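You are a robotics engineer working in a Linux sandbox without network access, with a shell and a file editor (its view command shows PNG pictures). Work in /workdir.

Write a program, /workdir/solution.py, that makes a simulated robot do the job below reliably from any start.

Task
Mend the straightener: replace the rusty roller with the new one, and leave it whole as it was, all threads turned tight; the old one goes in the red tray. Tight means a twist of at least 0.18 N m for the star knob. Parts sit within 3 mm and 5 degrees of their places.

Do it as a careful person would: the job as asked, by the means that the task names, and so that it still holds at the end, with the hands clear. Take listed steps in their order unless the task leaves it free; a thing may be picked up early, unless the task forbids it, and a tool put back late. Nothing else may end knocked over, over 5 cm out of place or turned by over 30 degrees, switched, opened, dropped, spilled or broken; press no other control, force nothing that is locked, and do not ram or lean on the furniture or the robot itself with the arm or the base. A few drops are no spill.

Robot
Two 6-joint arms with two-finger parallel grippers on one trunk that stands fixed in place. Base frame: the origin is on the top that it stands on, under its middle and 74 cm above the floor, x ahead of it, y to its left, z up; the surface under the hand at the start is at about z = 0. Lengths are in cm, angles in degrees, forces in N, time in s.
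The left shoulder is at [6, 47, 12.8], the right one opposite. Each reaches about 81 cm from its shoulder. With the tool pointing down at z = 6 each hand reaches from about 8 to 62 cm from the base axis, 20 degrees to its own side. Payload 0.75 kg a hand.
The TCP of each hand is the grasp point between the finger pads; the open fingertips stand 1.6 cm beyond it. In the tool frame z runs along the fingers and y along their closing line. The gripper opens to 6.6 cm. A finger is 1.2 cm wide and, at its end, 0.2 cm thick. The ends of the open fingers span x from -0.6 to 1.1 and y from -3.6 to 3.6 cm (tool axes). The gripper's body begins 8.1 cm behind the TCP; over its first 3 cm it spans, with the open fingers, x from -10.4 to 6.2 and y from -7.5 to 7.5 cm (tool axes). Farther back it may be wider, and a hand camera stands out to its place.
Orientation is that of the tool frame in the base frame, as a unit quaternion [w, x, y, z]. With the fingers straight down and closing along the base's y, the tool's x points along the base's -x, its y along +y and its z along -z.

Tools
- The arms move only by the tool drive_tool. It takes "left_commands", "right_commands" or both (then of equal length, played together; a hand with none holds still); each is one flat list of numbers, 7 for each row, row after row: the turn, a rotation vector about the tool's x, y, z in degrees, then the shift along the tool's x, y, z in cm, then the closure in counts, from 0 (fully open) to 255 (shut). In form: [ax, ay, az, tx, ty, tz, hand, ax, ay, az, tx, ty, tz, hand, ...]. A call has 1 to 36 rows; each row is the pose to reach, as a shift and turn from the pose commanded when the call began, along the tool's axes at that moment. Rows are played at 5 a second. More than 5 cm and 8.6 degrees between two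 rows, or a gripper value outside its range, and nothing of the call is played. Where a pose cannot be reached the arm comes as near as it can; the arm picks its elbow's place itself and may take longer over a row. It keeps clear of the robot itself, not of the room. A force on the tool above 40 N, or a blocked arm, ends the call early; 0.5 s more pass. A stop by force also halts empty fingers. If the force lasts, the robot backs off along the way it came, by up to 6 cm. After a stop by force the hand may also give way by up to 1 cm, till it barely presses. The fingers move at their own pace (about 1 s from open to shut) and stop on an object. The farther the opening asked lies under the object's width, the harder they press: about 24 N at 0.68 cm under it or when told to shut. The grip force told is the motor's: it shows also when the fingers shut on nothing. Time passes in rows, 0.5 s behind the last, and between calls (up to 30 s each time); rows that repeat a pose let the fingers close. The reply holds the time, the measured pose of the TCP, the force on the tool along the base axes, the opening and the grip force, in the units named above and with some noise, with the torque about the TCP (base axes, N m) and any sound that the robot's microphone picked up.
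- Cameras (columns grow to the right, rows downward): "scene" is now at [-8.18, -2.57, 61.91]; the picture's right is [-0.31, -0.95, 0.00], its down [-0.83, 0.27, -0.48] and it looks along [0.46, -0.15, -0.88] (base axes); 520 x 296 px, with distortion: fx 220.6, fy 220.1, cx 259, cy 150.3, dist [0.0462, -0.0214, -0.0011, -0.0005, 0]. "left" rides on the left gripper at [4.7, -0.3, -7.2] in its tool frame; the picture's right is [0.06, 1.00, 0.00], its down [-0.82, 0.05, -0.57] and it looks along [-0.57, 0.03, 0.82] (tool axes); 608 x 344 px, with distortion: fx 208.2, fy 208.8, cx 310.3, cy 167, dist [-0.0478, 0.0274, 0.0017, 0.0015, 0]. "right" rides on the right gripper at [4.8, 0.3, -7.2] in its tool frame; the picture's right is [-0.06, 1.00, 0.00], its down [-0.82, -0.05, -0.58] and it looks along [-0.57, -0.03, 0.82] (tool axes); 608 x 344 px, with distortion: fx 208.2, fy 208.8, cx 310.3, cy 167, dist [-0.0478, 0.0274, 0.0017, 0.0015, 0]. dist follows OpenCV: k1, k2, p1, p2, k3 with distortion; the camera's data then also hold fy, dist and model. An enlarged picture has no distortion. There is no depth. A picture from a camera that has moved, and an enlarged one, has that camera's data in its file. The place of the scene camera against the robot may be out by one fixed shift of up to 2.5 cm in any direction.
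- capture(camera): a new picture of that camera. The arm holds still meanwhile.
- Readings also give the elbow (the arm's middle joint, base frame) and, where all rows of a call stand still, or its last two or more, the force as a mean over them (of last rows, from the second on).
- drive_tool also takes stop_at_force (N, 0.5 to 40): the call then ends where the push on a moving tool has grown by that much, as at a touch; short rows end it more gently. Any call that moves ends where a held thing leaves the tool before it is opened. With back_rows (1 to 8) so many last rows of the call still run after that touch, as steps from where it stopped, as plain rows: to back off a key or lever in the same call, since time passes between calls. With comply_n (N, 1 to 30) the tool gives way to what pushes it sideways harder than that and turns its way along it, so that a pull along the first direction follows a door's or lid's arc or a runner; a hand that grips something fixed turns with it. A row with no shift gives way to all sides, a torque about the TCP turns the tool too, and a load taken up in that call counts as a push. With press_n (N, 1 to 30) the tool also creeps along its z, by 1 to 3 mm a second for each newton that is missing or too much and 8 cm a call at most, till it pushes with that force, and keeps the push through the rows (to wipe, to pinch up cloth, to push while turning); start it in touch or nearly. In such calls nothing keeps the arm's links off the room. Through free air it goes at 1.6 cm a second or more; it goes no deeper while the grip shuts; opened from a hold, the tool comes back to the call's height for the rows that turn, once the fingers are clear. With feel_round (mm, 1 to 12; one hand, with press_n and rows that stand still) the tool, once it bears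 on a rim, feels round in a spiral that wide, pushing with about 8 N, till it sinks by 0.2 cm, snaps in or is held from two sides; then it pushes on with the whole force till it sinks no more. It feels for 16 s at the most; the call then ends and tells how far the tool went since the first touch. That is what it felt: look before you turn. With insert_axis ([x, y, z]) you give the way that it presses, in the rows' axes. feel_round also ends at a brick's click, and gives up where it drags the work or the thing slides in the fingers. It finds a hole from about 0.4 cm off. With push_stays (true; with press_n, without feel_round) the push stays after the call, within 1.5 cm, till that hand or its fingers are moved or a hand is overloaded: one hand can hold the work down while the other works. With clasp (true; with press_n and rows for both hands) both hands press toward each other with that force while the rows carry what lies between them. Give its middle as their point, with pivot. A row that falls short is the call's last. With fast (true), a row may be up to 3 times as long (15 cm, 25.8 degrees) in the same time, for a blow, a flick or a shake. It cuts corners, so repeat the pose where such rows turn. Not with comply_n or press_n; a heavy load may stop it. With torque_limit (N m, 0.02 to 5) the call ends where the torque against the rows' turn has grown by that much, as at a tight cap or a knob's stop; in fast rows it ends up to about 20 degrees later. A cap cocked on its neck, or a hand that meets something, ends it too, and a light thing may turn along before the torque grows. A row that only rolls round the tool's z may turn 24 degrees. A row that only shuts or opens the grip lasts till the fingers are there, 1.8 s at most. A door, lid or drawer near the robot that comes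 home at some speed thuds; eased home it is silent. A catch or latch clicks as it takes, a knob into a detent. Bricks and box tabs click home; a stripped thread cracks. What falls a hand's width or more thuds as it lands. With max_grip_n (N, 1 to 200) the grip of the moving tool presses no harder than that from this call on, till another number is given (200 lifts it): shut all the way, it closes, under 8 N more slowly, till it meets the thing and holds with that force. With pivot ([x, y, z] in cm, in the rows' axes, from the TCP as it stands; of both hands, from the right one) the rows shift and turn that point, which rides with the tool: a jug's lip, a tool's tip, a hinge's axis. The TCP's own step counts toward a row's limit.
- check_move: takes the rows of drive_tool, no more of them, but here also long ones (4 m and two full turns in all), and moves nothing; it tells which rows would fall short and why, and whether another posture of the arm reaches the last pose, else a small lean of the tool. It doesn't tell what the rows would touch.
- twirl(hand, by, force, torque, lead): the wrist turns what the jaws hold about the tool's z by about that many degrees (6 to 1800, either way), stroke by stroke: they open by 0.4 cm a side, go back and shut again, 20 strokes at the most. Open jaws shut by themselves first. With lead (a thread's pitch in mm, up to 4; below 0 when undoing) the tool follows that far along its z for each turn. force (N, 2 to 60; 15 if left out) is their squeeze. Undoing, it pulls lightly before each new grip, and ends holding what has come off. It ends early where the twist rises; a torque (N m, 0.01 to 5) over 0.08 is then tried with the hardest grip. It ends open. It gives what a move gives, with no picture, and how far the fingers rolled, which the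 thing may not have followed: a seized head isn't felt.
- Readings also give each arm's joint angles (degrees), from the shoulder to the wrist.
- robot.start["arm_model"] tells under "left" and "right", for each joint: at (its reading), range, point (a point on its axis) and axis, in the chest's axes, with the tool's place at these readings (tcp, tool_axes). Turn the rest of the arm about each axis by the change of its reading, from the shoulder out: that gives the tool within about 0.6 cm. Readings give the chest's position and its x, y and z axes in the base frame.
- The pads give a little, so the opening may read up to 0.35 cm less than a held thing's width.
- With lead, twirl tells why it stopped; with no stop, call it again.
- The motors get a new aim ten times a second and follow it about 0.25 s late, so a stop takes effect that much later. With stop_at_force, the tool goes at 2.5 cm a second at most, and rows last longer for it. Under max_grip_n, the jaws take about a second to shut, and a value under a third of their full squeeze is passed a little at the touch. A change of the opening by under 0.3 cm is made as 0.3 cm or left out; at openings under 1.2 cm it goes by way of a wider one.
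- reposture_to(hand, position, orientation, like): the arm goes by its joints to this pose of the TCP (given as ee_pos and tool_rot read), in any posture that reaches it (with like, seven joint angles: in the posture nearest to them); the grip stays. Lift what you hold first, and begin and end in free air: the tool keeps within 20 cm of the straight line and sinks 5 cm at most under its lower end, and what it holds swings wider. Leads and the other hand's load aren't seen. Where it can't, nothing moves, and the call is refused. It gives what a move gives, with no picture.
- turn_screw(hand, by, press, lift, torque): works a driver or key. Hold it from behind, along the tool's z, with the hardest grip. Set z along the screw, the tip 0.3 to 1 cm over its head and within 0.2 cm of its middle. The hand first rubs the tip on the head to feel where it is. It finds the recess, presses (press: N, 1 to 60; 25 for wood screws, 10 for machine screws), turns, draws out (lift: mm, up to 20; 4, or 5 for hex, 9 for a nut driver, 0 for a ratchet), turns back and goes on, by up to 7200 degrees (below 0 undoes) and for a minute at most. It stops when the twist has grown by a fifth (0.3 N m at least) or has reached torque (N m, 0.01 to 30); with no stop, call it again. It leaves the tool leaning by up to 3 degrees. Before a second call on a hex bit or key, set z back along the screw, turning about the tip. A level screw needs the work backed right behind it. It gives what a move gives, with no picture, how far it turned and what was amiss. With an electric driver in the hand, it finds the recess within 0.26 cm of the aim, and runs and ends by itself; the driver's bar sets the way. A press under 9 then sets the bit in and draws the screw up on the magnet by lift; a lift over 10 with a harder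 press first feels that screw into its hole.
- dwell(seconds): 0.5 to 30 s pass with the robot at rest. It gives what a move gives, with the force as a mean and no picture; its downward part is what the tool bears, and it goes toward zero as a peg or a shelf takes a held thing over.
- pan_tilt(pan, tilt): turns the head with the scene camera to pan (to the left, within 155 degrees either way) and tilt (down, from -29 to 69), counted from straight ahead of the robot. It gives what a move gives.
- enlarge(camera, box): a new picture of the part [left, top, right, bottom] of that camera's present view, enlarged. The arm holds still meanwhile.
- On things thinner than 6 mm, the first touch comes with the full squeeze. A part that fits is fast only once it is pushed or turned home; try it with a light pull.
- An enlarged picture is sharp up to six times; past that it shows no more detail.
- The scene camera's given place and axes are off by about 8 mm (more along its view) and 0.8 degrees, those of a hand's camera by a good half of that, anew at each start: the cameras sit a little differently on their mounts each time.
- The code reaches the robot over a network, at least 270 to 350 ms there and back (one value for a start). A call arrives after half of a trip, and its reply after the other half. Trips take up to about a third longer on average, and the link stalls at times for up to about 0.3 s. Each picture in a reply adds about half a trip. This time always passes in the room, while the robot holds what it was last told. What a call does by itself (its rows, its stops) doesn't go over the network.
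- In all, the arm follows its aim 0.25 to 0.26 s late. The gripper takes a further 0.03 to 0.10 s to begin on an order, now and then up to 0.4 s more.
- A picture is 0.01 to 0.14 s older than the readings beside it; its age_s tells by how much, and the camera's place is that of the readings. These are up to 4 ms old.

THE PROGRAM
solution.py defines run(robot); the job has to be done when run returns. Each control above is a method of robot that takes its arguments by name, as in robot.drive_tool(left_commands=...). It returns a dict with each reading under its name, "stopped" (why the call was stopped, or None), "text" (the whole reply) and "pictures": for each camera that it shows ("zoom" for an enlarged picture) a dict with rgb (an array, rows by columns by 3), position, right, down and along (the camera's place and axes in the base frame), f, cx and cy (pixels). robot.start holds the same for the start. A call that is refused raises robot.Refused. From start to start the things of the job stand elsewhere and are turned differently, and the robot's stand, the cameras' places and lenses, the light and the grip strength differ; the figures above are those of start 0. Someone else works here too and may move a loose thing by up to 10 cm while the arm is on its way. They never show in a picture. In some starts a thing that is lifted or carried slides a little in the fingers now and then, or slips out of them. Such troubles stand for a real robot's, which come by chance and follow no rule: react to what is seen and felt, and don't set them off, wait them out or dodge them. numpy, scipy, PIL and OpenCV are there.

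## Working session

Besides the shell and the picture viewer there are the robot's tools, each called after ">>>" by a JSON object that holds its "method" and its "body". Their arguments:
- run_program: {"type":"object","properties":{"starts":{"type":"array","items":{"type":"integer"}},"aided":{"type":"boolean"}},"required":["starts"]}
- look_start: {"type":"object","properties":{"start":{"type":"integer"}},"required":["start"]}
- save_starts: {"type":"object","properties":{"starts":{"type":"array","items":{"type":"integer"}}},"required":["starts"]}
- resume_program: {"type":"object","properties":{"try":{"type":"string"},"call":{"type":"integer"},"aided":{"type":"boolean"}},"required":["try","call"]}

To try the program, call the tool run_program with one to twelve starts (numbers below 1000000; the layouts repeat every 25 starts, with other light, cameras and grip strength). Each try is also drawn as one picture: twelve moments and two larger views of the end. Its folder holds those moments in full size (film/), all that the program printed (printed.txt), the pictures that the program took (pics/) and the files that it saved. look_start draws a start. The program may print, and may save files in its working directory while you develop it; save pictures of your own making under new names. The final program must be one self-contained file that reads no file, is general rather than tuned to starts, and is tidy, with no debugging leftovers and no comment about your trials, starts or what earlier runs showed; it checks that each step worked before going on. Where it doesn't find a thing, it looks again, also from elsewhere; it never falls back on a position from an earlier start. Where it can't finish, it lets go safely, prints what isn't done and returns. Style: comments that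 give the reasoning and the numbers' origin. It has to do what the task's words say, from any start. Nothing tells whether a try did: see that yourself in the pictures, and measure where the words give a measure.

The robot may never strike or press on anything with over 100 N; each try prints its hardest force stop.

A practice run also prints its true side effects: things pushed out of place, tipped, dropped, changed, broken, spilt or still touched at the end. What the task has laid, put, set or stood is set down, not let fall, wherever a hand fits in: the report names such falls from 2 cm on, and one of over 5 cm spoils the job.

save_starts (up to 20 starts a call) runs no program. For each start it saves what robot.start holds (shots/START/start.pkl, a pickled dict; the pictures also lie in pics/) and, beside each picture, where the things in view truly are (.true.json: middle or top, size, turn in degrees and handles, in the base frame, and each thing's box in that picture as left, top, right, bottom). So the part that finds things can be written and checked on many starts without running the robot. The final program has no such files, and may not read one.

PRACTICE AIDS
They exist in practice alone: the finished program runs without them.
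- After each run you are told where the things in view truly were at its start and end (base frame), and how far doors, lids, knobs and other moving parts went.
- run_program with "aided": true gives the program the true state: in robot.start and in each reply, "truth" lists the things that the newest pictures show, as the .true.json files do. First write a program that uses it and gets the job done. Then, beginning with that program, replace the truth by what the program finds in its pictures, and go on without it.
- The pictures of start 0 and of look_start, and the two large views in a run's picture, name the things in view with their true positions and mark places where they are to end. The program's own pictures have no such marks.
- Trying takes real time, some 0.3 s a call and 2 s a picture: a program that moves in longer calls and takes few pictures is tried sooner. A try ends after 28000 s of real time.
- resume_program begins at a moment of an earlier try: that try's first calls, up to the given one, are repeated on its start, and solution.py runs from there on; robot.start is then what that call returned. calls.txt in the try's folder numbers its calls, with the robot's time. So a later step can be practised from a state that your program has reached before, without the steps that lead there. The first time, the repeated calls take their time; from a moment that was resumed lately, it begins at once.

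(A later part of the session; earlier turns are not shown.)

```bash
cd /workdir && cat src/a_geom.py src/b_fit.py
```

```text
"""Mend the wire straightener: replace its rusty roller with the new one.

Two star knobs hold a bridge plate down on five rollers, each with a collar on top. The knobs, the
plate and the rusty roller's collar are taken off and stood on the bench; the rusty roller goes
into the red tray and the new one onto its axle; then all is put back and the knobs are tightened.

The arms' readings are up to 1 cm and 6 degrees out, while a hole takes its pin from 0.2 cm off.
So the straightener serves as the yardstick: each picture from a hand's camera is matched with a
model of it, which tells where the hand truly is, and the parts are measured in the same way, on
the bench and in the fingers. Every part is looked at after it has been put somewhere, and one
that has been moved or has slipped out is sought and taken up again.
"""

from collections import namedtuple
from functools import cache
from heapq import heappop, heappush
from itertools import groupby, islice, product

import cv2
import numpy as np
from scipy.spatial import ConvexHull
from scipy.spatial.transform import Rotation


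class Mishap(Exception):
    """A move went otherwise than planned; the step can be tried again."""


class Trouble(Exception):
    """A step did not work, and trying it again has not helped."""


# ---------------------------------------------------------------- geometry
# Poses are 4 x 4 matrices; lengths are in cm and angles in degrees.

UP = np.array([0.0, 0.0, 1.0])


def rot(vector):
    return Rotation.from_rotvec(vector, degrees=True).as_matrix()


def rot_vector(matrix):
    return Rotation.from_matrix(matrix).as_rotvec(degrees=True)


def rot_z(angle):
    return rot([0, 0, angle])


def pose(at=(0, 0, 0), turn=np.eye(3)):
    result = np.eye(4)
    result[:3, :3], result[:3, 3] = turn, at
    return result


def inverse(frame):
    return pose(-frame[:3, :3].T @ frame[:3, 3], frame[:3, :3].T)


def carry(frame, points):
    return np.asarray(points, float) @ frame[:3, :3].T + frame[:3, 3]


def shifted(frame, by):
    return pose(frame[:3, 3] + by, frame[:3, :3])


def raised(frame, by):
    return shifted(frame, by * UP)


def turned(frame, angle):
    """A frame turned about its own z axis."""
    return frame @ pose(turn=rot_z(angle))


def aligned(frame, way):
    """A frame turned about its own z axis until its y axis comes nearest to a direction."""
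    return turned(frame, bearing(way @ frame[:3, :3]) - 90)


def nearest_rotation(axes):
    """The rotation whose columns are these (rounded) axes."""
    return Rotation.from_matrix(np.array(axes, float).T).as_matrix()


def wrap(angle, period=360):
    return (angle + period / 2) % period - period / 2


def bearing(vector):
    return np.degrees(np.arctan2(vector[1], vector[0]))


def length(vector):
    return float(np.linalg.norm(vector))


def apart(frame, other):
    """How far two poses are from each other, with 8 degrees counting as 1 cm."""
    return length(frame[:3, 3] - other[:3, 3]) + length(rot_vector(frame[:3, :3] @ other[:3, :3].T)) / 8


def lean(frame):
    """Angle between a frame's z axis and the vertical."""
    return np.degrees(np.arccos(np.clip(frame[2, 2], -1, 1)))


def levelled(frame):
    return pose(frame[:3, 3], rot_z(bearing(frame[:3, 1]) - 90))


def pointing_down(at, heading):
    """Tool pose with the fingers straight down and the hand camera looking toward heading."""
    return pose(at, rot_z(heading) @ np.diag([-1.0, 1.0, -1.0]))


def heading_of(tool):
    return bearing(tool[:3, 1]) - 90


# ---------------------------------------------------------------- pictures and edge fitting
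# Every thing is found by laying a model of its edges on the picture and moving the model
# until its edges lie on the picture's.

class View:
    """One picture with its lens, the place given for its camera, and the channels to search."""

    def __init__(self, picture):
        self.rgb = picture["rgb"]
        self.size = np.array(self.rgb.shape[1::-1])
        self.focal = np.array([picture["f"], picture.get("fy", picture["f"])])
        self.centre = np.array([picture["cx"], picture["cy"]])
        self.dist = np.array(picture.get("dist", [0] * 5), float)
        self.given = pose(picture["position"],
                          nearest_rotation([picture["right"], picture["down"], picture["along"]]))
        smooth = cv2.GaussianBlur(self.rgb.astype(np.float32) / 255, (0, 0), 0.7)
        red, green, blue = cv2.split(smooth)
        light = 0.3 * red + 0.59 * green + 0.11 * blue
        # The cameras blur colour more than brightness, so colour is scaled by an equally
        # blurred brightness; that keeps its edges in place.
        level = cv2.GaussianBlur(light, (0, 0), 1.0) + 0.04
        self.channels = {"light": light, "green": 1.3 * (green - red) / level,
                         "yellow": (green - blue) / level, "warm": 0.7 * (red - blue) / level}
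        # Brass is lighter or more colourful than all that it may lie on, and black plastic less so.
        self.channels["vivid"] = (np.hypot(self.channels["green"], self.channels["yellow"])
                                  + 0.3 * np.log(light + 0.02))

    def project(self, points):
        """Pixels of points in the camera's frame."""
        flat = points[..., :2] / np.maximum(points[..., 2:], 0.3)
        x, y = flat[..., 0], flat[..., 1]
        r2 = np.minimum(x * x + y * y, 4)
        k1, k2, p1, p2, k3 = self.dist
        gain = 1 + r2 * (k1 + r2 * (k2 + r2 * k3))
        return self.centre + self.focal * np.stack(
            [x * gain + 2 * p1 * x * y + p2 * (r2 + 2 * x * x),
             y * gain + p1 * (r2 + 2 * y * y) + 2 * p2 * x * y], -1)

    def contains(self, points, margin=3):
        pixels = self.project(points)
        return (points[..., 2] > 1) & ((pixels > margin) & (pixels < self.size - 1 - margin)).all(-1)

    def sample(self, image, pixels):
        pixels = pixels.astype(np.float32)
        return cv2.remap(image, pixels[..., 0], pixels[..., 1], cv2.INTER_CUBIC,
                         borderMode=cv2.BORDER_REPLICATE)


class Solid:
    """A convex body that hides what lies behind it."""

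    def __init__(self, corners, margin=0.0):
        self.corners = np.array(corners, float)
        self.faces = np.unique(ConvexHull(corners).equations.round(5), axis=0)
        self.faces[:, 3] -= margin
        self.centre = self.corners.mean(0)
        self.radius = np.linalg.norm(self.corners - self.centre, axis=1).max() + 4 * margin

    def hides(self, frame, points):
        """Which points (camera frame) are hidden when the body stands at frame."""
        local = inverse(frame)
        start = carry(local, points)
        depth = start @ self.faces[:, :3].T + self.faces[:, 3]
        rate = (local[:3, 3] - start) @ self.faces[:, :3].T
        with np.errstate(all="ignore"):
            cut = -depth / rate
        return np.where(rate > 0, cut, 1).min(1) - np.where(rate < 0, cut, 0).max(1) > 0.004

    def distance(self, points):
        """How far outside the body the nearest of these points lies, at least."""
        return (points @ self.faces[:, :3].T + self.faces[:, 3]).max(1).min()


def prism(outline, foot, top):
    return Solid([(x, y, z) for x, y in outline for z in (foot, top)])


# An edge runs along a level outline (places and outward normals). Its profile lists the body's
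# corners there as (outward offset, height); the one on the skyline is the edge that shows.
# sign is +1 where the channel is higher inside the outline, -1 where it is higher outside,
# and 0 where that depends on the background. An edge is not hidden by the solid of its owner.
Edge = namedtuple("Edge", "places normals profile channel sign owner")


# A tint names points on a thing and the range within which a channel lies there. Points that are
# buried in the solid of an owner stand for whichever side of it lies in front of them.
Tint = namedtuple("Tint", "points channel low high owner", defaults=[None])


class Model:
    """The edges of a thing, the solids of which it is made and its colour, in its own frame."""

    def __init__(self, edges, solids, *tints):
        self.edges, self.solids, self.tints = edges, solids, tints
        self.corners = np.array([corner for _, solid in solids for corner in solid.corners])
        self.balls = np.array([(*solid.centre, solid.radius) for _, solid in solids])

    def colour_share(self, view, frame, covers=()):
        """The share of points with the right colour if the thing stands at frame, for the worst tint in sight."""
        shares = []
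        for points, channel, low, high, owner in self.tints:
            points = carry(frame, points)
            points = points[view.contains(points) & uncovered(points, covers) & ~self.hides(frame, points, owner)]
            if len(points) > 2:
                values = view.sample(view.channels[channel], view.project(points)[None])
                shares.append(np.mean((low < values) & (values < high)))
        return min(shares, default=0.0)

    def has_colour(self, view, frame, covers=()):
        return self.colour_share(view, frame, covers) > 0.65

    def hides(self, frame, points, skip=None):
        """Only the rays that pass through a solid's bounding ball need a closer look."""
        centres, radii = carry(frame, self.balls[:, :3]), self.balls[:, 3]
        near = (centres @ points.T) ** 2 > np.outer((centres ** 2).sum(1) - radii ** 2, (points ** 2).sum(1))
        hidden = np.zeros(len(points), bool)
        for k in np.flatnonzero(near.any(1)):
            name, solid = self.solids[k]
            if name != skip:
                hidden[near[k]] |= solid.hides(frame, points[near[k]])
        return hidden

    def distance(self, frame, points):
        local = carry(inverse(frame), points)
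        return min(solid.distance(local) for _, solid in self.solids)

    def marks(self, frame):
        """For each edge: its visible points with their tangents and normals, channel and sign."""
        eye = inverse(frame)[:3, 3]
        for edge in self.edges:
            profile = np.array(edge.profile, float)
            ahead = ((eye[:2] - edge.places) * edge.normals).sum(1)[:, None]
            spread = (profile[:, 0] - ahead) / np.maximum(eye[2] - profile[:, 1], 0.1)
            corner = profile[spread.argmax(1)]
            points = np.c_[edge.places + edge.normals * corner[:, :1], corner[:, 1]]
            shown = ~self.hides(frame, carry(frame, points), edge.owner)
            normals = np.c_[edge.normals, np.zeros(len(points))][shown]
            yield points[shown], np.cross(UP, normals), normals, edge.channel, edge.sign


class Shape(Model):
    """A model that holds from every side, less finely: each edge is the skyline of a prism."""

    def marks(self, frame):
        eye = inverse(frame)[:3, 3]
        for places, normals, profile, channel, sign, owner in self.edges:
            foot, top = profile[0][1], profile[-1][1]
            places, normals = (np.c_[values, np.zeros(len(values))] for values in (places, normals))
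            front, along = ((eye - places) * normals).sum(1) > 0, np.cross(UP, normals)
            flanks = front != np.roll(front, 1)
            lines = [(front != (eye[2] > top), top, along, normals + UP),
                     (front != (eye[2] < foot), foot, along, normals - UP)]
            lines += [(flanks, height, 0 * along + UP, normals) for height in np.arange(foot + 0.1, top, 0.2)]
            points, tangents, outward = np.hstack([np.array([places + height * UP, tangent, out])[:, use]
                                                   for use, height, tangent, out in lines])
            shown = ~self.hides(frame, carry(frame, points), owner)
            yield points[shown], tangents[shown], outward[shown], channel, sign


def strongest_step(view, pixels, across, channel, sign, reach):
    """Search across an edge: the pixels of the best step in the channel, and whether there is one."""
    offsets = np.arange(-reach - 1, reach + 1.01, 0.5)
    values = view.sample(view.channels[channel], pixels[:, None] + offsets[:, None] * across[:, None])
    steps = values[:, :-2] - values[:, 2:]
    steps = steps * sign if sign else np.abs(steps)
    offsets = offsets[1:-1]
    best = 1 + (steps * np.exp(-0.5 * (offsets / reach) ** 2))[:, 1:-1].argmax(1)
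    before, peak, after = (steps[np.arange(len(best)), best + k] for k in (-1, 0, 1))
    vertex = 0.25 * (before - after) / np.minimum(before - 2 * peak + after, -1e-6)
    found = (peak >= np.maximum(before, after)) & (peak > 0.02)  # 0.02: above the cameras' grain
    return pixels + (offsets[best] + np.clip(vertex, -0.5, 0.5))[:, None] * across, found


def uncovered(points, covers):
    """Which points (camera frame) are hidden by none of the covers, given as (model, frame)."""
    free = np.ones(len(points), bool)
    for model, frame in covers:
        free &= ~model.hides(frame, points)
    return free


def match_edges(view, model, frame, span, covers):
    """Pair the model's visible edge points with steps in the picture, up to span pixels off: the
    points, the directions across their edges, the pixels of the steps, and which were found."""
    marks = list(model.marks(frame))
    points, tangents, normals = (np.vstack([mark[k] for mark in marks]) for k in range(3))
    edges = np.repeat(np.arange(len(marks)), [len(mark[0]) for mark in marks])
    seen = carry(frame, points)
    use = view.contains(seen) & uncovered(seen, covers)
    points, edges, pixels = points[use], edges[use], view.project(seen[use])
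    along, outward = (view.project(carry(frame, points + 0.01 * way[use])) - pixels for way in (tangents, normals))
    across = along[:, ::-1] * [1, -1] / np.linalg.norm(along, axis=1)[:, None]
    across *= np.where((across * outward).sum(1) < 0, -1, 1)[:, None]
    hits, found = pixels.copy(), np.zeros(len(points), bool)
    for edge in np.unique(edges):
        on = edges == edge
        hits[on], found[on] = strongest_step(view, pixels[on], across[on], *marks[edge][3:], span)
    return points, across, hits, found


# frame: the thing in the camera's frame. count and share: edge points that lie on an edge of the picture.
Fit = namedtuple("Fit", "frame count share")


def fit_model(views, model, guess, reach, freedom, pivot=np.eye(4), covers=()):
    """Move a model from guess (camera frame) onto the pictures, which share one camera place.

    reach is how far off the edges may be at first, in degrees of view. freedom gives the expected
    errors of the guess as turns and shifts of pivot, a frame within the model's. covers lists the
    things that may stand in front.
    """
    freedom = np.array(freedom, float)
    change = np.zeros(6)

    def moved(by):
        return guess @ pivot @ pose(by[3:], rot(by[:3])) @ inverse(pivot)

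    def misses(by):
        frame = moved(by)
        return np.concatenate([((view.project(carry(frame, points)) - hits) * across).sum(1)
                               for view, (points, across, hits, _) in zip(views, matches)])

    stages = [reach * 0.6 ** k for k in range(12) if reach * 0.6 ** k > 0.3] + [0.2, 0.2]
    for stage in stages:
        spans = np.array([max(2.5, np.radians(stage) * view.focal[0]) for view in views])
        matches = [match_edges(view, model, moved(change), span, covers) for view, span in zip(views, spans)]
        found = np.concatenate([match[3] for match in matches])
        if not found.any():
            return Fit(guess, 0, 0.0)
        scale = np.repeat(np.maximum(0.5, spans / 3 - 0.4), [len(match[3]) for match in matches])
        for _ in range(4):
            miss = misses(change)
            slopes = np.stack([misses(change + step) - miss for step in 1e-3 * np.eye(6)], 1) / 1e-3
            # Far misses belong to other things and get no say. Neighbouring points err
            # together, so five of them count as one measurement.
            weights = found / (1 + (miss / scale) ** 2) ** 2 / scale ** 2 / 5
            normal = slopes.T @ (slopes * weights[:, None]) + np.diag(freedom ** -2)
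            change -= np.linalg.solve(normal, slopes.T @ (weights * miss) + change / freedom ** 2)
    good = found & (np.abs(misses(change)) < 1)
    return Fit(moved(change), int(good.sum()), good.mean())


def level_stances(yaws):
    return [pose(turn=rot_z(yaw)) for yaw in yaws]


def search(view, camera, model, centre, radius, stances, step, covers=(), count=3):
    """The likeliest frames of a thing that stands within radius of centre, at its height.

    stances lists the frames that it may have, reckoned from where it stands. The picture is laid
    flat at the height of each edge, in cells of step cm. Every place and stance is then scored by
    how well the slopes there agree with the model's edges, and the best are checked for colour.
    """
    rim = int(max(np.abs(carry(stance, model.corners)[:, :2]).max() for stance in stances) / step) + 2
    cells = int(radius / step)
    offsets = step * np.arange(-cells - rim, cells + rim + 1)
    xs, ys = np.meshgrid(centre[0] + offsets, centre[1] + offsets, indexing="ij")

    @cache
    def layer(level):
        points = carry(inverse(camera), np.dstack([xs, ys, np.full_like(xs, centre[2] + level * step)]))
        return view.project(points), view.contains(points) & uncovered(points.reshape(-1, 3), covers).reshape(xs.shape)

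    @cache
    def slopes(level, channel):
        pixels, shown = layer(level)
        slope = np.array(np.gradient(cv2.GaussianBlur(view.sample(view.channels[channel], pixels), (0, 0), 0.7)))
        return slope * (shown / (np.hypot(*slope) + 0.1)).astype(np.float32)  # no edge counts above 1

    size = 2 * cells + 1
    scores = np.zeros((len(stances), size, size), np.float32)
    for score, stance in zip(scores, stances):
        frame = inverse(camera) @ shifted(stance, centre)
        for points, tangents, normals, channel, sign in model.marks(frame):
            across = np.cross(tangents, points - inverse(frame)[:3, 3])
            across = (across * (across * normals).sum(1)[:, None] @ stance[:3, :3].T)[:, :2]
            across /= np.linalg.norm(across, axis=1)[:, None] + 1e-9
            spots, distinct = np.unique(np.round(carry(stance, points) / step).astype(int), axis=0, return_index=True)
            stride = 1 + len(spots) // 50
            for (row, column, level), (across_x, across_y) in zip((spots[::stride] + (rim, rim, 0)).tolist(),
                                                                  across[distinct[::stride]].tolist()):
                slope = slopes(level, channel)[:, row:row + size, column:column + size]
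                agreement = across_x * slope[0] + across_y * slope[1]
                score += -sign * agreement if sign else np.abs(agreement)
    best = scores.max(0)
    peaks = np.argwhere((best == cv2.dilate(best, np.ones((9, 9), np.uint8))) & (best > 0))
    hits = []
    for row, column in sorted(peaks, key=lambda peak: -best[tuple(peak)])[:150]:
        frames = (shifted(stances[k], centre + step * np.array([row - cells, column - cells, 0]))
                  for k in np.argsort(-scores[:, row, column])[:5])
        hits += islice((frame for frame in frames if model.has_colour(view, inverse(camera) @ frame, covers)), 1)
        if len(hits) == count:
            break
    return hits
```

```bash
cd /workdir && cat src/c_models.py
```

```text
# ---------------------------------------------------------------- the things
# All sizes were measured in enlarged pictures. The straightener's frame lies on the bench under
# its middle, with x toward the row of two rollers and the studs; a loose thing's frame lies in the
# middle of its underside.

AXLES = [(-1.9, 0.0), (-1.9, -7.2), (-1.9, 7.2), (1.9, -3.6), (1.9, 3.6)]
STUDS = [(1.9, -12.5), (1.9, 12.5)]
BASE_TOP, ROLLER_SEAT, COLLAR_SEAT, PLATE_SEAT, KNOB_SEAT = 2.0, 2.4, 4.4, 5.5, 6.1
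AXLE_TOP, STUD_TOP = 6.05, 6.9
BASE_HALF = (5, 17)
TRAY_FLOOR = 0.4
PLATE_OUTLINE = [(-2.9, -8.4), (0.5, -13.9), (3.1, -13.9), (3.1, 13.9), (0.5, 13.9), (-2.9, 8.4)]

# Colours as a channel and its range. In "green" the wood has -0.3, rust -0.8 and the tray -2.
BRASS, BLACK, STEEL, RUST = ("yellow", 0.3, 2), ("vivid", -2, -0.02), ("green", -0.3, 0.3), ("green", -1.5, -0.45)


def circle(centre, radius, count):
    """Places and outward normals round a circle."""
    angles = (np.arange(count) + 0.5) * 2 * np.pi / count
    normals = np.c_[np.cos(angles), np.sin(angles)]
    return centre + radius * normals, normals


def polygon(corners, step=0.3, gap=0.2):
    """Places and outward normals along an anticlockwise polygon, clear of its corners."""
    places, normals = [], []
    for start, end in zip(np.array(corners), np.roll(corners, -1, 0)):
        side = length(end - start)
        way = (end - start) / side
        for distance in np.linspace(gap, side - gap, max(2, int(side / step))):
            places.append(start + distance * way)
            normals.append((way[1], -way[0]))
    return np.array(places), np.array(normals)


def rectangle(centre, half_x, half_y):
    return np.array([(-1, -1), (1, -1), (1, 1), (-1, 1)]) * (half_x, half_y) + centre


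def cylinder(centre, radius, foot, top):
    return prism(circle(centre, radius + 0.08, 14)[0], foot, top)


def ring(centre, radius, height, sign, owner, count=48):
    """A circle on a level face that is lighter (sign 1) or darker (-1) inside."""
    return Edge(*circle(centre, radius, count), [(0, height)], "light", sign, owner)


def spots(radius, height):
    """Points round a circle on a level face, at which to take its colour."""
    return np.c_[circle((0, 0), radius, 16)[0], np.full(16, height)]


def roller_model(rusty):
    """A roller shows its rim, both edges of the bearing's black seal, and its bore.
    Rust is redder than the bench but less so than the tray."""
    rim = (Edge(*circle((0, 0), 2.0, 48), [(0, 0.05), (0, 1.95)], "green", 0, "body") if rusty
           else ring((0, 0), 1.985, 2, 1, "body"))
    seal_and_bore = [ring((0, 0), radius, 2, sign, "body") for radius, sign in ((1.247, -1), (0.845, 1), (0.628, -1))]
    return Model([rim] + seal_and_bore, [("body", cylinder((0, 0), 2.0, 0, 2))],
                 Tint(spots(1.6, 2), *(RUST if rusty else STEEL)))


def roller_shape(rusty):
    skylines = [Edge(*circle((0, 0), 2.0, 48), [(0, 0), (0, 2)], channel, sign, "body")
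                for channel, sign in (("green", 0) if rusty else ("warm", -1), ("light", 0))]
    seals = [ring((0, 0), radius, face, sign, None, 24) for radius, sign in ((1.247, -1), (0.845, 1)) for face in (0, 2)]
    return Shape(skylines + seals, roller_model(rusty).solids,
                 Tint(spots(1.8, 1), *(RUST if rusty else STEEL), "body"))


def collar_model():
    return Model([ring((0, 0), 1.02, 0.98, 1, "body"), ring((0, 0), 0.635, 1, -1, "body"),
                  Edge(*circle((0, 0), 1.03, 24), [(0, 0.03), (0, 0.97)], "yellow", 1, "body")],
                 [("body", cylinder((0, 0), 1.03, 0, 1))], Tint(spots(0.8, 1), *BRASS))


def collar_shape():
    skylines = [Edge(*circle((0, 0), 1.03, 36), [(0, 0), (0, 1)], channel, sign, "body")
                for channel, sign in (("yellow", 1), ("vivid", 1))]
    return Shape(skylines + [ring((0, 0), 0.635, face, -1, None, 24) for face in (0, 1)], collar_model().solids,
                 Tint(spots(0.8, 0.5), *BRASS, "body"))


def knob_model():
    """Its colour is taken close to the hole, where a knob that lies on its head shows its brass hub."""
    angles = (np.arange(72) + 0.5) * 2 * np.pi / 72
    radius, slope = 1.665 + 0.135 * np.cos(6 * angles), -0.81 * np.sin(6 * angles)  # six lobes
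    out, along = np.c_[np.cos(angles), np.sin(angles)], np.c_[-np.sin(angles), np.cos(angles)]
    normals = (radius[:, None] * out - slope[:, None] * along) / np.hypot(radius, slope)[:, None]
    return Model([Edge(radius[:, None] * out, normals, [(0, 0.9), (0, 2.1)], "light", -1, "body"),
                  ring((0, 0), 0.5, 2.1, -1, "body", 30)],
                 [("body", cylinder((0, 0), 1.8, 0, 2.1))], Tint(spots(0.7, 2.1), *BLACK))


def knob_shape():
    lobes, hole = knob_model().edges
    return Shape([lobes._replace(channel="vivid"), lobes._replace(channel="green", sign=0), hole._replace(owner=None),
                  Edge(*circle((0, 0), 0.86, 48), [(0, 0), (0, 0.9)], "vivid", 1, "hub"),
                  ring((0, 0), 0.42, 0, -1, None, 20)],
                 [("body", cylinder((0, 0), 1.6, 0.9, 2.1)), ("hub", cylinder((0, 0), 0.8, 0, 0.9))],
                 Tint(spots(1.3, 1.5), *BLACK, "body"), Tint(spots(0.7, 2.11), *BLACK), Tint(spots(0.65, -0.01), *BRASS))


def plate_model(foot=0.0):
    top = foot + 0.6
    edges = [Edge(*polygon(PLATE_OUTLINE, 0.6), [(0, foot), (0, top)], "yellow", 1, "plate"),
             Edge(*polygon(PLATE_OUTLINE), [(0, foot), (0, top)], "light", 1, "plate"),
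             Edge(*polygon(rectangle((0, 0), 0.7, 2.5), gap=0.4),
                  [(0, top), (0, top + 1.8), (-0.2, top + 2)], "light", -1, "handle")]
    edges += [ring(axle, 0.565, top, -1, "plate", 20) for axle in AXLES]
    edges += [ring(stud, 0.507, top, -1, "plate", 20) for stud in STUDS]
    return Model(edges, [("plate", prism(np.array(PLATE_OUTLINE) * (1.03, 1.01), foot, top - 0.01)),
                         ("handle", prism(rectangle((0, 0), 0.8, 2.6), top, top + 2))],
                 Tint([(2.6, y, top) for y in range(-11, 12)], *BRASS),
                 Tint([(0, y / 2, top + 2.01) for y in range(-4, 5)], "yellow", -1, 0.3))


def plate_shape():
    model = plate_model()
    holes = [ring(pin, 0.55, face, -1, None, 12) for pin in AXLES + STUDS for face in (0, 0.6)]
    return Shape(model.edges[:3] + holes, model.solids, *model.tints,
                 Tint([(0, y / 2, -0.01) for y in range(-4, 5)], *BRASS))


@cache
def straightener_model(plate=True, open_axle=None):
    """The straightener less its knobs, with or without the plate, and with open_axle left bare."""
    edges = [Edge(*polygon(rectangle((0, 0), *BASE_HALF)), [(0, 0), (0, 1.85), (-0.15, BASE_TOP)], "green", 1, "base")]
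    solids = [("base", prism(rectangle((0, 0), *BASE_HALF), 0, BASE_TOP - 0.05))]
    for end in (-1, 1):
        solids.append(("guide", prism(rectangle((0, 15.5 * end), 1.3, 0.65), BASE_TOP, 4.8)))
        for side in (-1, 1):
            bolt = circle((3.5 * side, 15.5 * end), 0.7, 6)[0]
            edges.append(Edge(*polygon(bolt), [(0, BASE_TOP), (0, 2.5)], "green", -1, None))
    for stud in STUDS:
        solids.append((("post", stud), cylinder(stud, 0.9, BASE_TOP, PLATE_SEAT - 0.01)))
        solids.append((("stud", stud), cylinder(stud, 0.35, PLATE_SEAT, STUD_TOP - 0.01)))
        edges += [ring(stud, 0.888, PLATE_SEAT, 1, None, 24), ring(stud, 0.282, STUD_TOP, 1, None, 16)]
    for axle in AXLES:
        solids.append((("axle", axle), cylinder(axle, 0.45, BASE_TOP, AXLE_TOP - 0.01)))
        edges.append(ring(axle, 0.38, AXLE_TOP, 1, "plate", 20))
        if axle != open_axle:
            solids.append((("roller", axle), cylinder(axle, 2.0, ROLLER_SEAT, COLLAR_SEAT - 0.01)))
            solids.append((("collar", axle), cylinder(axle, 1.0, COLLAR_SEAT, 5.39)))
            edges.append(ring(axle, 1.247, COLLAR_SEAT, -1, None, 36))
            if not plate:
                edges += [ring(axle, 1.985, COLLAR_SEAT, 1, None), ring(axle, 0.635, 5.4, -1, None, 20)]
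    if plate:
        bridge = plate_model(PLATE_SEAT)
        edges, solids = edges + bridge.edges, solids + bridge.solids
    return Model(edges, solids, Tint([(x, y, BASE_TOP) for x in (-4.4, 4.4) for y in range(-14, 15)], "green", 0.1, 2))


def tray_model():
    walls = [prism(rectangle(centre, half_x, half_y), 0, 3.5) for centre, half_x, half_y in
             (((5.25, 0), 0.25, 6.5), ((-5.25, 0), 0.25, 6.5), ((0, 6.25), 5.5, 0.25), ((0, -6.25), 5.5, 0.25))]
    return Model([Edge(*polygon(rectangle((0, 0), 5.5, 6.5)), [(0, 0), (0, 3.5)], "green", -1, "wall")],
                 [("wall", wall) for wall in walls], Tint(spots(4, TRAY_FLOOR), "green", -3, -1.0))


def leaflet_model():
    """A folded card, 42 wide, 19.3 deep and 26.5 high, printed toward -x; its ridge lies 4 behind
    the middle. It is greyer than the wood along its foot and up the sides of its front."""
    edges = [Edge(np.array([(-9.65, y) for y in range(-20, 21, 2)]), np.tile((-1.0, 0.0), (21, 1)),
                  [(0, 0)], "warm", -1, "card")]
    face = []
    for height in range(1, 12):
        x = np.interp(height, (0, 26.5), (-9.65, 4))
        edges.append(Edge(np.array([(x, -21), (x, 21)]), np.array([(0, -1.0), (0, 1.0)]),
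                          [(0, height)], "warm", -1, "card"))
        face += [(x, y, height) for y in range(-18, 19, 6)]
    corners = [(x, y, 0) for x, y in rectangle((0, 0), 9.65, 21)] + [(4, -21, 26.5), (4, 21, 26.5)]
    return Model(edges, [("card", Solid(corners))], Tint(face, "warm", -0.2, 0.31))


def stand_model(shoulders):
    """The head's mast, which leans back, and the feet of the arms; all stand on the bench.
    Low down, a hand has to keep 2 cm farther from an arm's column than its looks suggest."""
    mast = Solid([(x, y, z) for z in (0, 42) for x, y in circle((-0.24 * z, 0), 3.3, 8)[0]])
    solids = [cylinder((0, 0), 5.2, 0, 6), mast]
    for x, y, _ in shoulders:
        solids += [cylinder((x, y), 10.6, 0, 1.2), cylinder((x, y), 8.5, 0, 11), cylinder((x, y), 6.4, 0, 17),
                   prism(rectangle((x - 13, y), 6.5, 5.0), 0, 9)]
    return Model([], [("stand", solid) for solid in solids])


def filled_box(low, high, step):
    axes = [np.linspace(a, b, int(np.ceil((b - a) / step)) + 1) for a, b in zip(low, high)]
    return np.stack(np.meshgrid(*axes), -1).reshape(-1, 3)


# The hand behind its fingers is a cross: the rail, the motor, the camera, and the wrist above them.
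HAND_BODY = np.vstack([filled_box((-3.5, -7.5, -11.5), (3.0, 7.5, -8.1), 3),
                       filled_box((-10.4, -3.3, -14), (-4.5, 3.3, -8.1), 3),
                       filled_box((3.5, -2.2, -10), (6.5, 2.2, -6.2), 3),
                       filled_box((-4, -4, -24), (4, 4, -14), 4)])


class Fingers(Model):
    """The two fingers at an opening, in the tool's frame, as triangulated from the hand cameras."""

    # Corners of one finger as (x, y beyond half the opening, z): the inner and outer corner of
    # its end on the camera's side, the far corner, and points up the two long edges that show.
    NEAR, OUTER, FAR = (0.9, 0.007, 1.6), (0.9, 0.162, 1.6), (-0.087, -0.007, 1.565)
    BACK, SPINE = (1.627, 1.747, -2.0), (-1.378, 0.356, -2.0)
    BLADE = Solid([NEAR, OUTER, FAR, (2.5, 3.7, -6.4), (2.5, 0.5, -6.4), (-3, 0.7, -6.4), (-3, 3.7, -6.4)], 0.12)
    ROOT = prism(rectangle((-1.0, 5.0), 3.5, 4.7), -9, -3.7)

    def __init__(self, opening):
        super().__init__([], [("blade", self.BLADE), ("root", self.ROOT)])
        self.half = np.array([0, opening / 2, 0])

    def hides(self, frame, points, skip=None):
        one, other = (frame @ np.diag([1.0, side, 1.0, 1.0]) @ pose(self.half) for side in (-1, 1))
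        return super().hides(one, points) | super().hides(other, points)

    def points(self):
        """Points all over both blades, which widen from the ends at the rates of the corners above."""
        blade = np.array([(x, y, 1.6 - up) for up in np.arange(0, 9, 0.8)
                          for x in np.linspace(-0.1 - 0.36 * up, 0.9 + 0.2 * up, 3)
                          for y in (0.05 * up, 0.16 + 0.44 * up)]) + self.half
        return np.vstack([blade, blade * (1, -1, 1)])

    def marks(self, frame):
        for side in (-1, 1):
            for start, end, count, outward in ((self.OUTER, self.BACK, 25, (1, 0, 0.5)),
                                               (self.NEAR, self.FAR, 10, (0, -1, 0)),
                                               (self.FAR, self.SPINE, 25, (0, -1, 0))):
                way = np.subtract(end, start)
                points = start + np.linspace(0.08, 0.92, count)[:, None] * way + self.half
                yield (*(np.broadcast_to(v, points.shape) * (1, side, 1) for v in (points, way, outward)),
                       "light", -1)
```

```bash
cd /workdir && cat src/d_arm.py
```

```text
# ---------------------------------------------------------------- cameras and arms

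class Link:
    """Passes calls to the robot and keeps the newest readings."""

    def __init__(self, robot):
        self.robot, self.readings = robot, robot.start

    def call(self, name, **arguments):
        try:
            reply = getattr(self.robot, name)(**arguments)
        except self.robot.Refused as refusal:
            raise Mishap(f"the robot refused a call ({refusal})") from refusal
        if "left_ee_pos" in reply:
            self.readings = reply
        return reply


class Eye:
    """One of the cameras; camera() tells its true place, as well as it is known."""

    def __init__(self, link, name):
        self.link, self.name = link, name
        self.first_view = View(link.readings["pictures"][name])

    def look(self):
        return View(self.link.call("capture", camera=self.name)["pictures"][self.name])

    def look_at(self, point, radius):
        """An enlarged picture that takes in a ball around a point of the camera's frame."""
        wide = self.first_view
        half = wide.size * np.clip(radius / length(point) * wide.focal[1] / wide.size[1], 1 / 12, 0.45)
        middle = np.clip(wide.project(point), half, wide.size - half)
        box = [int(v) for v in (*(middle - half), *(middle + half))]
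        return View(self.link.call("enlarge", camera=self.name, box=box)["pictures"]["zoom"])


class Head(Eye):
    """The scene camera."""

    def __init__(self, link):
        super().__init__(link, "scene")
        self.given, self.correction = self.first_view.given, np.eye(4)

    def camera(self):
        return self.correction @ self.given

    def learn(self, camera):
        self.correction = camera @ inverse(self.given)

    def turn(self, pan, tilt):
        self.link.call("pan_tilt", pan=pan, tilt=tilt)

    def look(self):
        view = super().look()
        self.given = view.given
        return view

    def covers(self):
        return []


class Chain:
    """The kinematics of one arm."""

    JOINTS = [0, 1, 3, 4, 5, 6]  # the third of the seven joints that are read does not move

    def __init__(self, start, side):
        model = start["arm_model"][side]
        chest = pose(start["chest position"], nearest_rotation(start["chest axes"]))
        self.home, self.limits, points, axes = (np.array(model[key], float)[self.JOINTS]
                                                for key in ("at", "range", "point", "axis"))
        self.points = carry(chest, points)
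        self.axes = axes @ chest[:3, :3].T / np.linalg.norm(axes, axis=1)[:, None]
        self.tool = chest @ pose(model["tcp"], nearest_rotation(model["tool_axes"]))
        self.shoulder = self.points[1]

    def forward(self, angles):
        """The tool's pose, and its turn and shift for a degree of each joint."""
        frame, axes, points = np.eye(4), [], []
        for point, axis, turn in zip(self.points, self.axes, rot(self.axes * (angles - self.home)[:, None])):
            axes.append(frame[:3, :3] @ axis)
            points.append(carry(frame, point))
            frame = frame @ pose(point - turn @ point, turn)
        frame = frame @ self.tool
        return frame, np.c_[axes, np.radians(np.cross(axes, frame[:3, 3] - np.array(points)))].T

    def solve(self, goal, angles):
        """The joint angles near the given ones that put the tool at goal, or nearest to it."""
        for _ in range(25):
            frame, slopes = self.forward(angles)
            miss = np.r_[rot_vector(goal[:3, :3] @ frame[:3, :3].T), goal[:3, 3] - frame[:3, 3]]
            step = np.linalg.solve(slopes.T @ slopes + 1e-4 * np.eye(6), slopes.T @ miss)
            angles = angles + step * min(1, 15 / max(np.abs(step).max(), 1e-9))
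            if np.abs(step).max() < 0.002:
                break
        return angles


class Arm(Eye):
    """One arm with its camera. Poses are true ones: the readings, corrected by what the camera saw."""

    # Friction lets a joint's command wander this far either way before the joint follows
    # (degrees, from slow sweeps to and fro; taken a little short so that no step overshoots).
    PLAY = np.array([0.22, 0.5, 0.55, 0.08, 0.22, 0.3])
    FULL_OPENING = 6.6

    def __init__(self, link, side):
        super().__init__(link, side)
        self.chain = Chain(link.readings, side)
        self.rest = pointing_down(self.place_at(0, 28, 22), 0)  # ahead of its shoulder, beside the work
        self.closure = 0
        self.load = None  # the part in the fingers
        self.wound = np.zeros(6)  # how far each joint's command stands from the joint
        self.error_turn, self.error_shift = np.zeros(3), np.zeros(3)
        self.lessons = []  # the errors that have been measured, each with its pose
        self.mount = inverse(self.read_tool()) @ self.first_view.given  # the camera in the tool's frame

    # ---- where it is

    def reading(self, name):
        return self.link.readings[f"{self.name}_{name}"]

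    def read_tool(self):
        w, x, y, z = self.reading("tool_rot")
        return pose(self.reading("ee_pos"), Rotation.from_quat([x, y, z, w]).as_matrix())

    def twist(self):
        """The torque with which the wrist turns clockwise, seen from above; its friction included."""
        return -float(self.read_tool()[:3, 2] @ self.reading("wrist_torque"))

    def angles(self):
        return self.chain.solve(self.read_tool(), np.array(self.reading("joint angles"))[Chain.JOINTS])

    def outward(self, frame):
        """The bearing of a frame from this arm's shoulder."""
        return bearing(frame[:2, 3] - self.chain.shoulder[:2])

    def span(self, frame):
        """The level distance of a frame from this arm's shoulder."""
        return length(frame[:2, 3] - self.chain.shoulder[:2])

    def place_at(self, outward, span, height):
        return np.r_[self.chain.shoulder[:2], height] + span * rot_z(outward)[:, 0]

    def corrected(self, tool, way=1):
        """A read pose made true, or with way -1 the reverse. The error stems from the joints,
        so it is kept in axes that swing round with the arm."""
        swing = rot_z(self.outward(tool))
        return pose(tool[:3, 3] + way * swing @ self.error_shift,
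                    rot(way * swing @ self.error_turn) @ tool[:3, :3])

    def tool(self):
        return self.corrected(self.read_tool())

    def camera(self):
        return self.tool() @ self.mount

    def learn(self, camera):
        """Take in the true place of the camera, just measured."""
        true, read = camera @ inverse(self.mount), self.read_tool()
        swing = rot_z(self.outward(read))
        self.error_turn = swing.T @ rot_vector(true[:3, :3] @ read[:3, :3].T)
        self.error_shift = swing.T @ (true[:3, 3] - read[:3, 3])
        self.lessons = [lesson for lesson in self.lessons if apart(lesson[0], read) > 2]
        self.lessons.append((read, self.error_turn, self.error_shift))

    def recall(self, goal):
        """The error varies by up to 1 cm over the bench; take the one measured nearest to goal."""
        if self.lessons:
            _, self.error_turn, self.error_shift = min(self.lessons, key=lambda lesson: apart(lesson[0], goal))

    def reaches(self, goal):
        """Whether the arm takes this pose with its elbow and wrist well bent and no joint at a limit."""
        goal, outward = self.corrected(goal, -1), self.outward(goal)
        way = np.sign(self.chain.axes[0, 2])  # the left arm's joints count the other way round
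        angles = self.chain.solve(goal, np.array([way * outward, 10, 100, 0, 70, way * wrap(outward - heading_of(goal))]))
        low, high = self.chain.limits.T
        return (length(self.chain.forward(angles)[0][:3, 3] - goal[:3, 3]) < 0.05 and angles[2] > 48
                and angles[4] > 20 and (angles > low + 6).all() and (angles < high - 6).all())

    # ---- seeing

    def fingers(self):
        return Fingers(self.reading("grip_width")), inverse(self.mount)

    def covers(self):
        """What the hand puts in front of its own camera."""
        return [self.fingers()] + ([(self.load.model, inverse(self.mount) @ self.load.held)] if self.load else [])

    def calibrate(self):
        """Find how the camera sits on the hand from the open fingers; it is up to 1 cm off as given."""
        model, frame = self.fingers()
        freedom = [0.5] * 6
        wide = self.look()
        rough = fit_model([wide], model, frame, 9, freedom)
        fine = fit_model([wide, self.look_at(carry(rough.frame, (0, 0, 0.5)), 2.6)], model, rough.frame, 1.5, freedom)
        if fine.share > 0.6:
            self.mount = inverse(fine.frame)
        return fine.share > 0.6

    # ---- moving

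    def drive(self, rows, **options):
        """Play rows and tell whether they were stopped. A lost load is a mishap."""
        reply = self.link.call("drive_tool", **{f"{self.name}_commands": [float(v) for v in rows]}, **options)
        if reply["stopped"]:
            self.wound = np.zeros(6)
        if self.load and not self.holds(self.load):
            raise Mishap(f"the {self.load.name} slipped out of the fingers")
        return bool(reply["stopped"])

    def holds(self, part):
        return abs(self.reading("grip_width") - part.grip.width) < 0.35

    def play(self, path, touching=False, **options):
        """Drive through a list of joint angles. Each command leads its joint by the joint's play,
        the way that it is going, so that the hand keeps to the path.

        In free air a joint that ends farther than that from its command has sagged, which is
        forgotten. When touching, the hand is pressing, and the next move has to undo that first.
        """
        while path:
            if np.abs(self.wound).max() > 4:  # more than a row could take up on the side
                self.ease()
            part, path = path[:36], path[36:]
            before = self.angles()
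            origin = inverse(self.chain.forward(before + self.wound)[0])
            wound, rows = self.wound, []
            for angles in part:
                wound = np.clip(wound + np.clip(8 * (angles - before), -1, 1) * self.PLAY * 2,
                                -self.PLAY, self.PLAY)
                row = origin @ self.chain.forward(angles + wound)[0]
                rows += [*rot_vector(row[:3, :3]), *row[:3, 3], self.closure]
                before = angles
            if self.drive(rows, **options):
                return False
            self.wound = before + wound - self.angles()
            if not touching:
                self.wound = np.clip(self.wound, -self.PLAY, self.PLAY)
        return True

    def between(self, start, goal, stride):
        """Poses from start to goal, slowing at the end. They swing round the shoulder, and the
        hand's heading stays within half a turn of the arm's, since the wrist rolls no farther."""
        first, last = (np.array([self.outward(frame), self.span(frame), frame[2, 3]]) for frame in (start, goal))
        yaw = last[0] - first[0] + wrap(heading_of(goal) - last[0]) - wrap(heading_of(start) - first[0])
        tilt = rot_vector(rot_z(-yaw) @ goal[:3, :3] @ start[:3, :3].T)
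        way = length((last - first) * (np.radians(max(first[1], last[1])), 1, 1))
        count = int(np.ceil(max(way / stride, (abs(yaw) + length(tilt)) / 6, 0.01)))  # rows may turn 8.6
        return [pose(self.place_at(*(first + share * (last - first))),
                     rot_z(share * yaw) @ rot(share * tilt) @ start[:3, :3])
                for share in [*np.arange(1, count) / count, 1 - 0.3 / count, 1]]

    def move(self, *goals, stride=3.0, **options):
        """Go through true poses, stride cm a row; tells whether the hand got there unstopped."""
        start, path = self.read_tool(), [self.angles()]
        for goal in goals:
            goal = self.corrected(goal, -1)
            for frame in self.between(start, goal, stride):
                path.append(self.chain.solve(frame, path[-1]))
            start = goal
        return self.play(path[1:], **options)

    def miss(self, goal, point=(0, 0, 0)):
        """The turn to goal, and the shift that takes a point of the tool's frame there."""
        tool = self.tool()
        return np.r_[rot_vector(goal[:3, :3] @ tool[:3, :3].T), carry(goal, point) - carry(tool, point)]

    def settle(self, goal, point=(0, 0, 0), across=0.05, height=0.12, tilt=0.6, yaw=3.0):
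        """Bring a point of the tool to its place in small steps, within the given tolerances.

        Shoulder and elbow stick most, so what can be done by the other joints is left to them.
        """
        allowed = np.array([tilt, tilt, yaw, across, across, height])
        reluctance = np.array([0.1, 1.0, 1.0, 0.1, 0.1, 0.1])
        for _ in range(10):
            miss = self.miss(goal, point)
            if (np.abs(miss) < allowed).all():
                return
            angles = self.angles()
            frame, slopes = self.chain.forward(angles)
            slopes[3:] += np.radians(np.cross(slopes[:3].T, frame[:3, :3] @ point)).T
            slopes /= allowed[:, None]
            step = np.linalg.solve(slopes.T @ slopes + np.diag(reluctance), slopes.T @ (miss / allowed))
            count = int(np.abs(step).max() / 1.5) + 1
            if not self.play([angles + step * (k + 1) / count for k in range(count)]):
                raise Mishap("the hand met something")

    def ease(self):
        """Stop pressing: command the pose that the arm has."""
        angles = self.angles()
        back = inverse(self.chain.forward(angles + self.wound)[0]) @ self.chain.forward(angles)[0]
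        row = np.r_[rot_vector(back[:3, :3]), back[:3, 3]]
        count = int(np.abs(row).max() / 2.5) + 1
        self.drive([value for k in range(1, count + 1) for value in (*row * k / count, self.closure)])
        self.wound = np.clip(angles - self.angles(), -self.PLAY, self.PLAY)

    def set_opening(self, opening):
        """Have the fingers go to this opening during the next move."""
        self.closure = round(255 * (1 - opening / self.FULL_OPENING))

    def grip(self, opening, **options):
        """Open to a width, or with 0 shut on whatever is between the fingers."""
        self.load = None
        self.set_opening(opening)
        self.drive([0, 0, 0, 0, 0, 0, self.closure], **options)

    def roll(self, angle, rise=0.0, pace=22, **options):
        """Turn the hand about its own axis, anticlockwise seen from above; pace is degrees a row.
        Tells whether it was stopped."""
        count = int(np.ceil(abs(angle) / pace))
        self.wound[5] = 0
        return self.drive([value for k in range(1, count + 1)
                           for value in (0, 0, -angle * k / count, 0, 0, -rise * k / count, self.closure)], **options)
```

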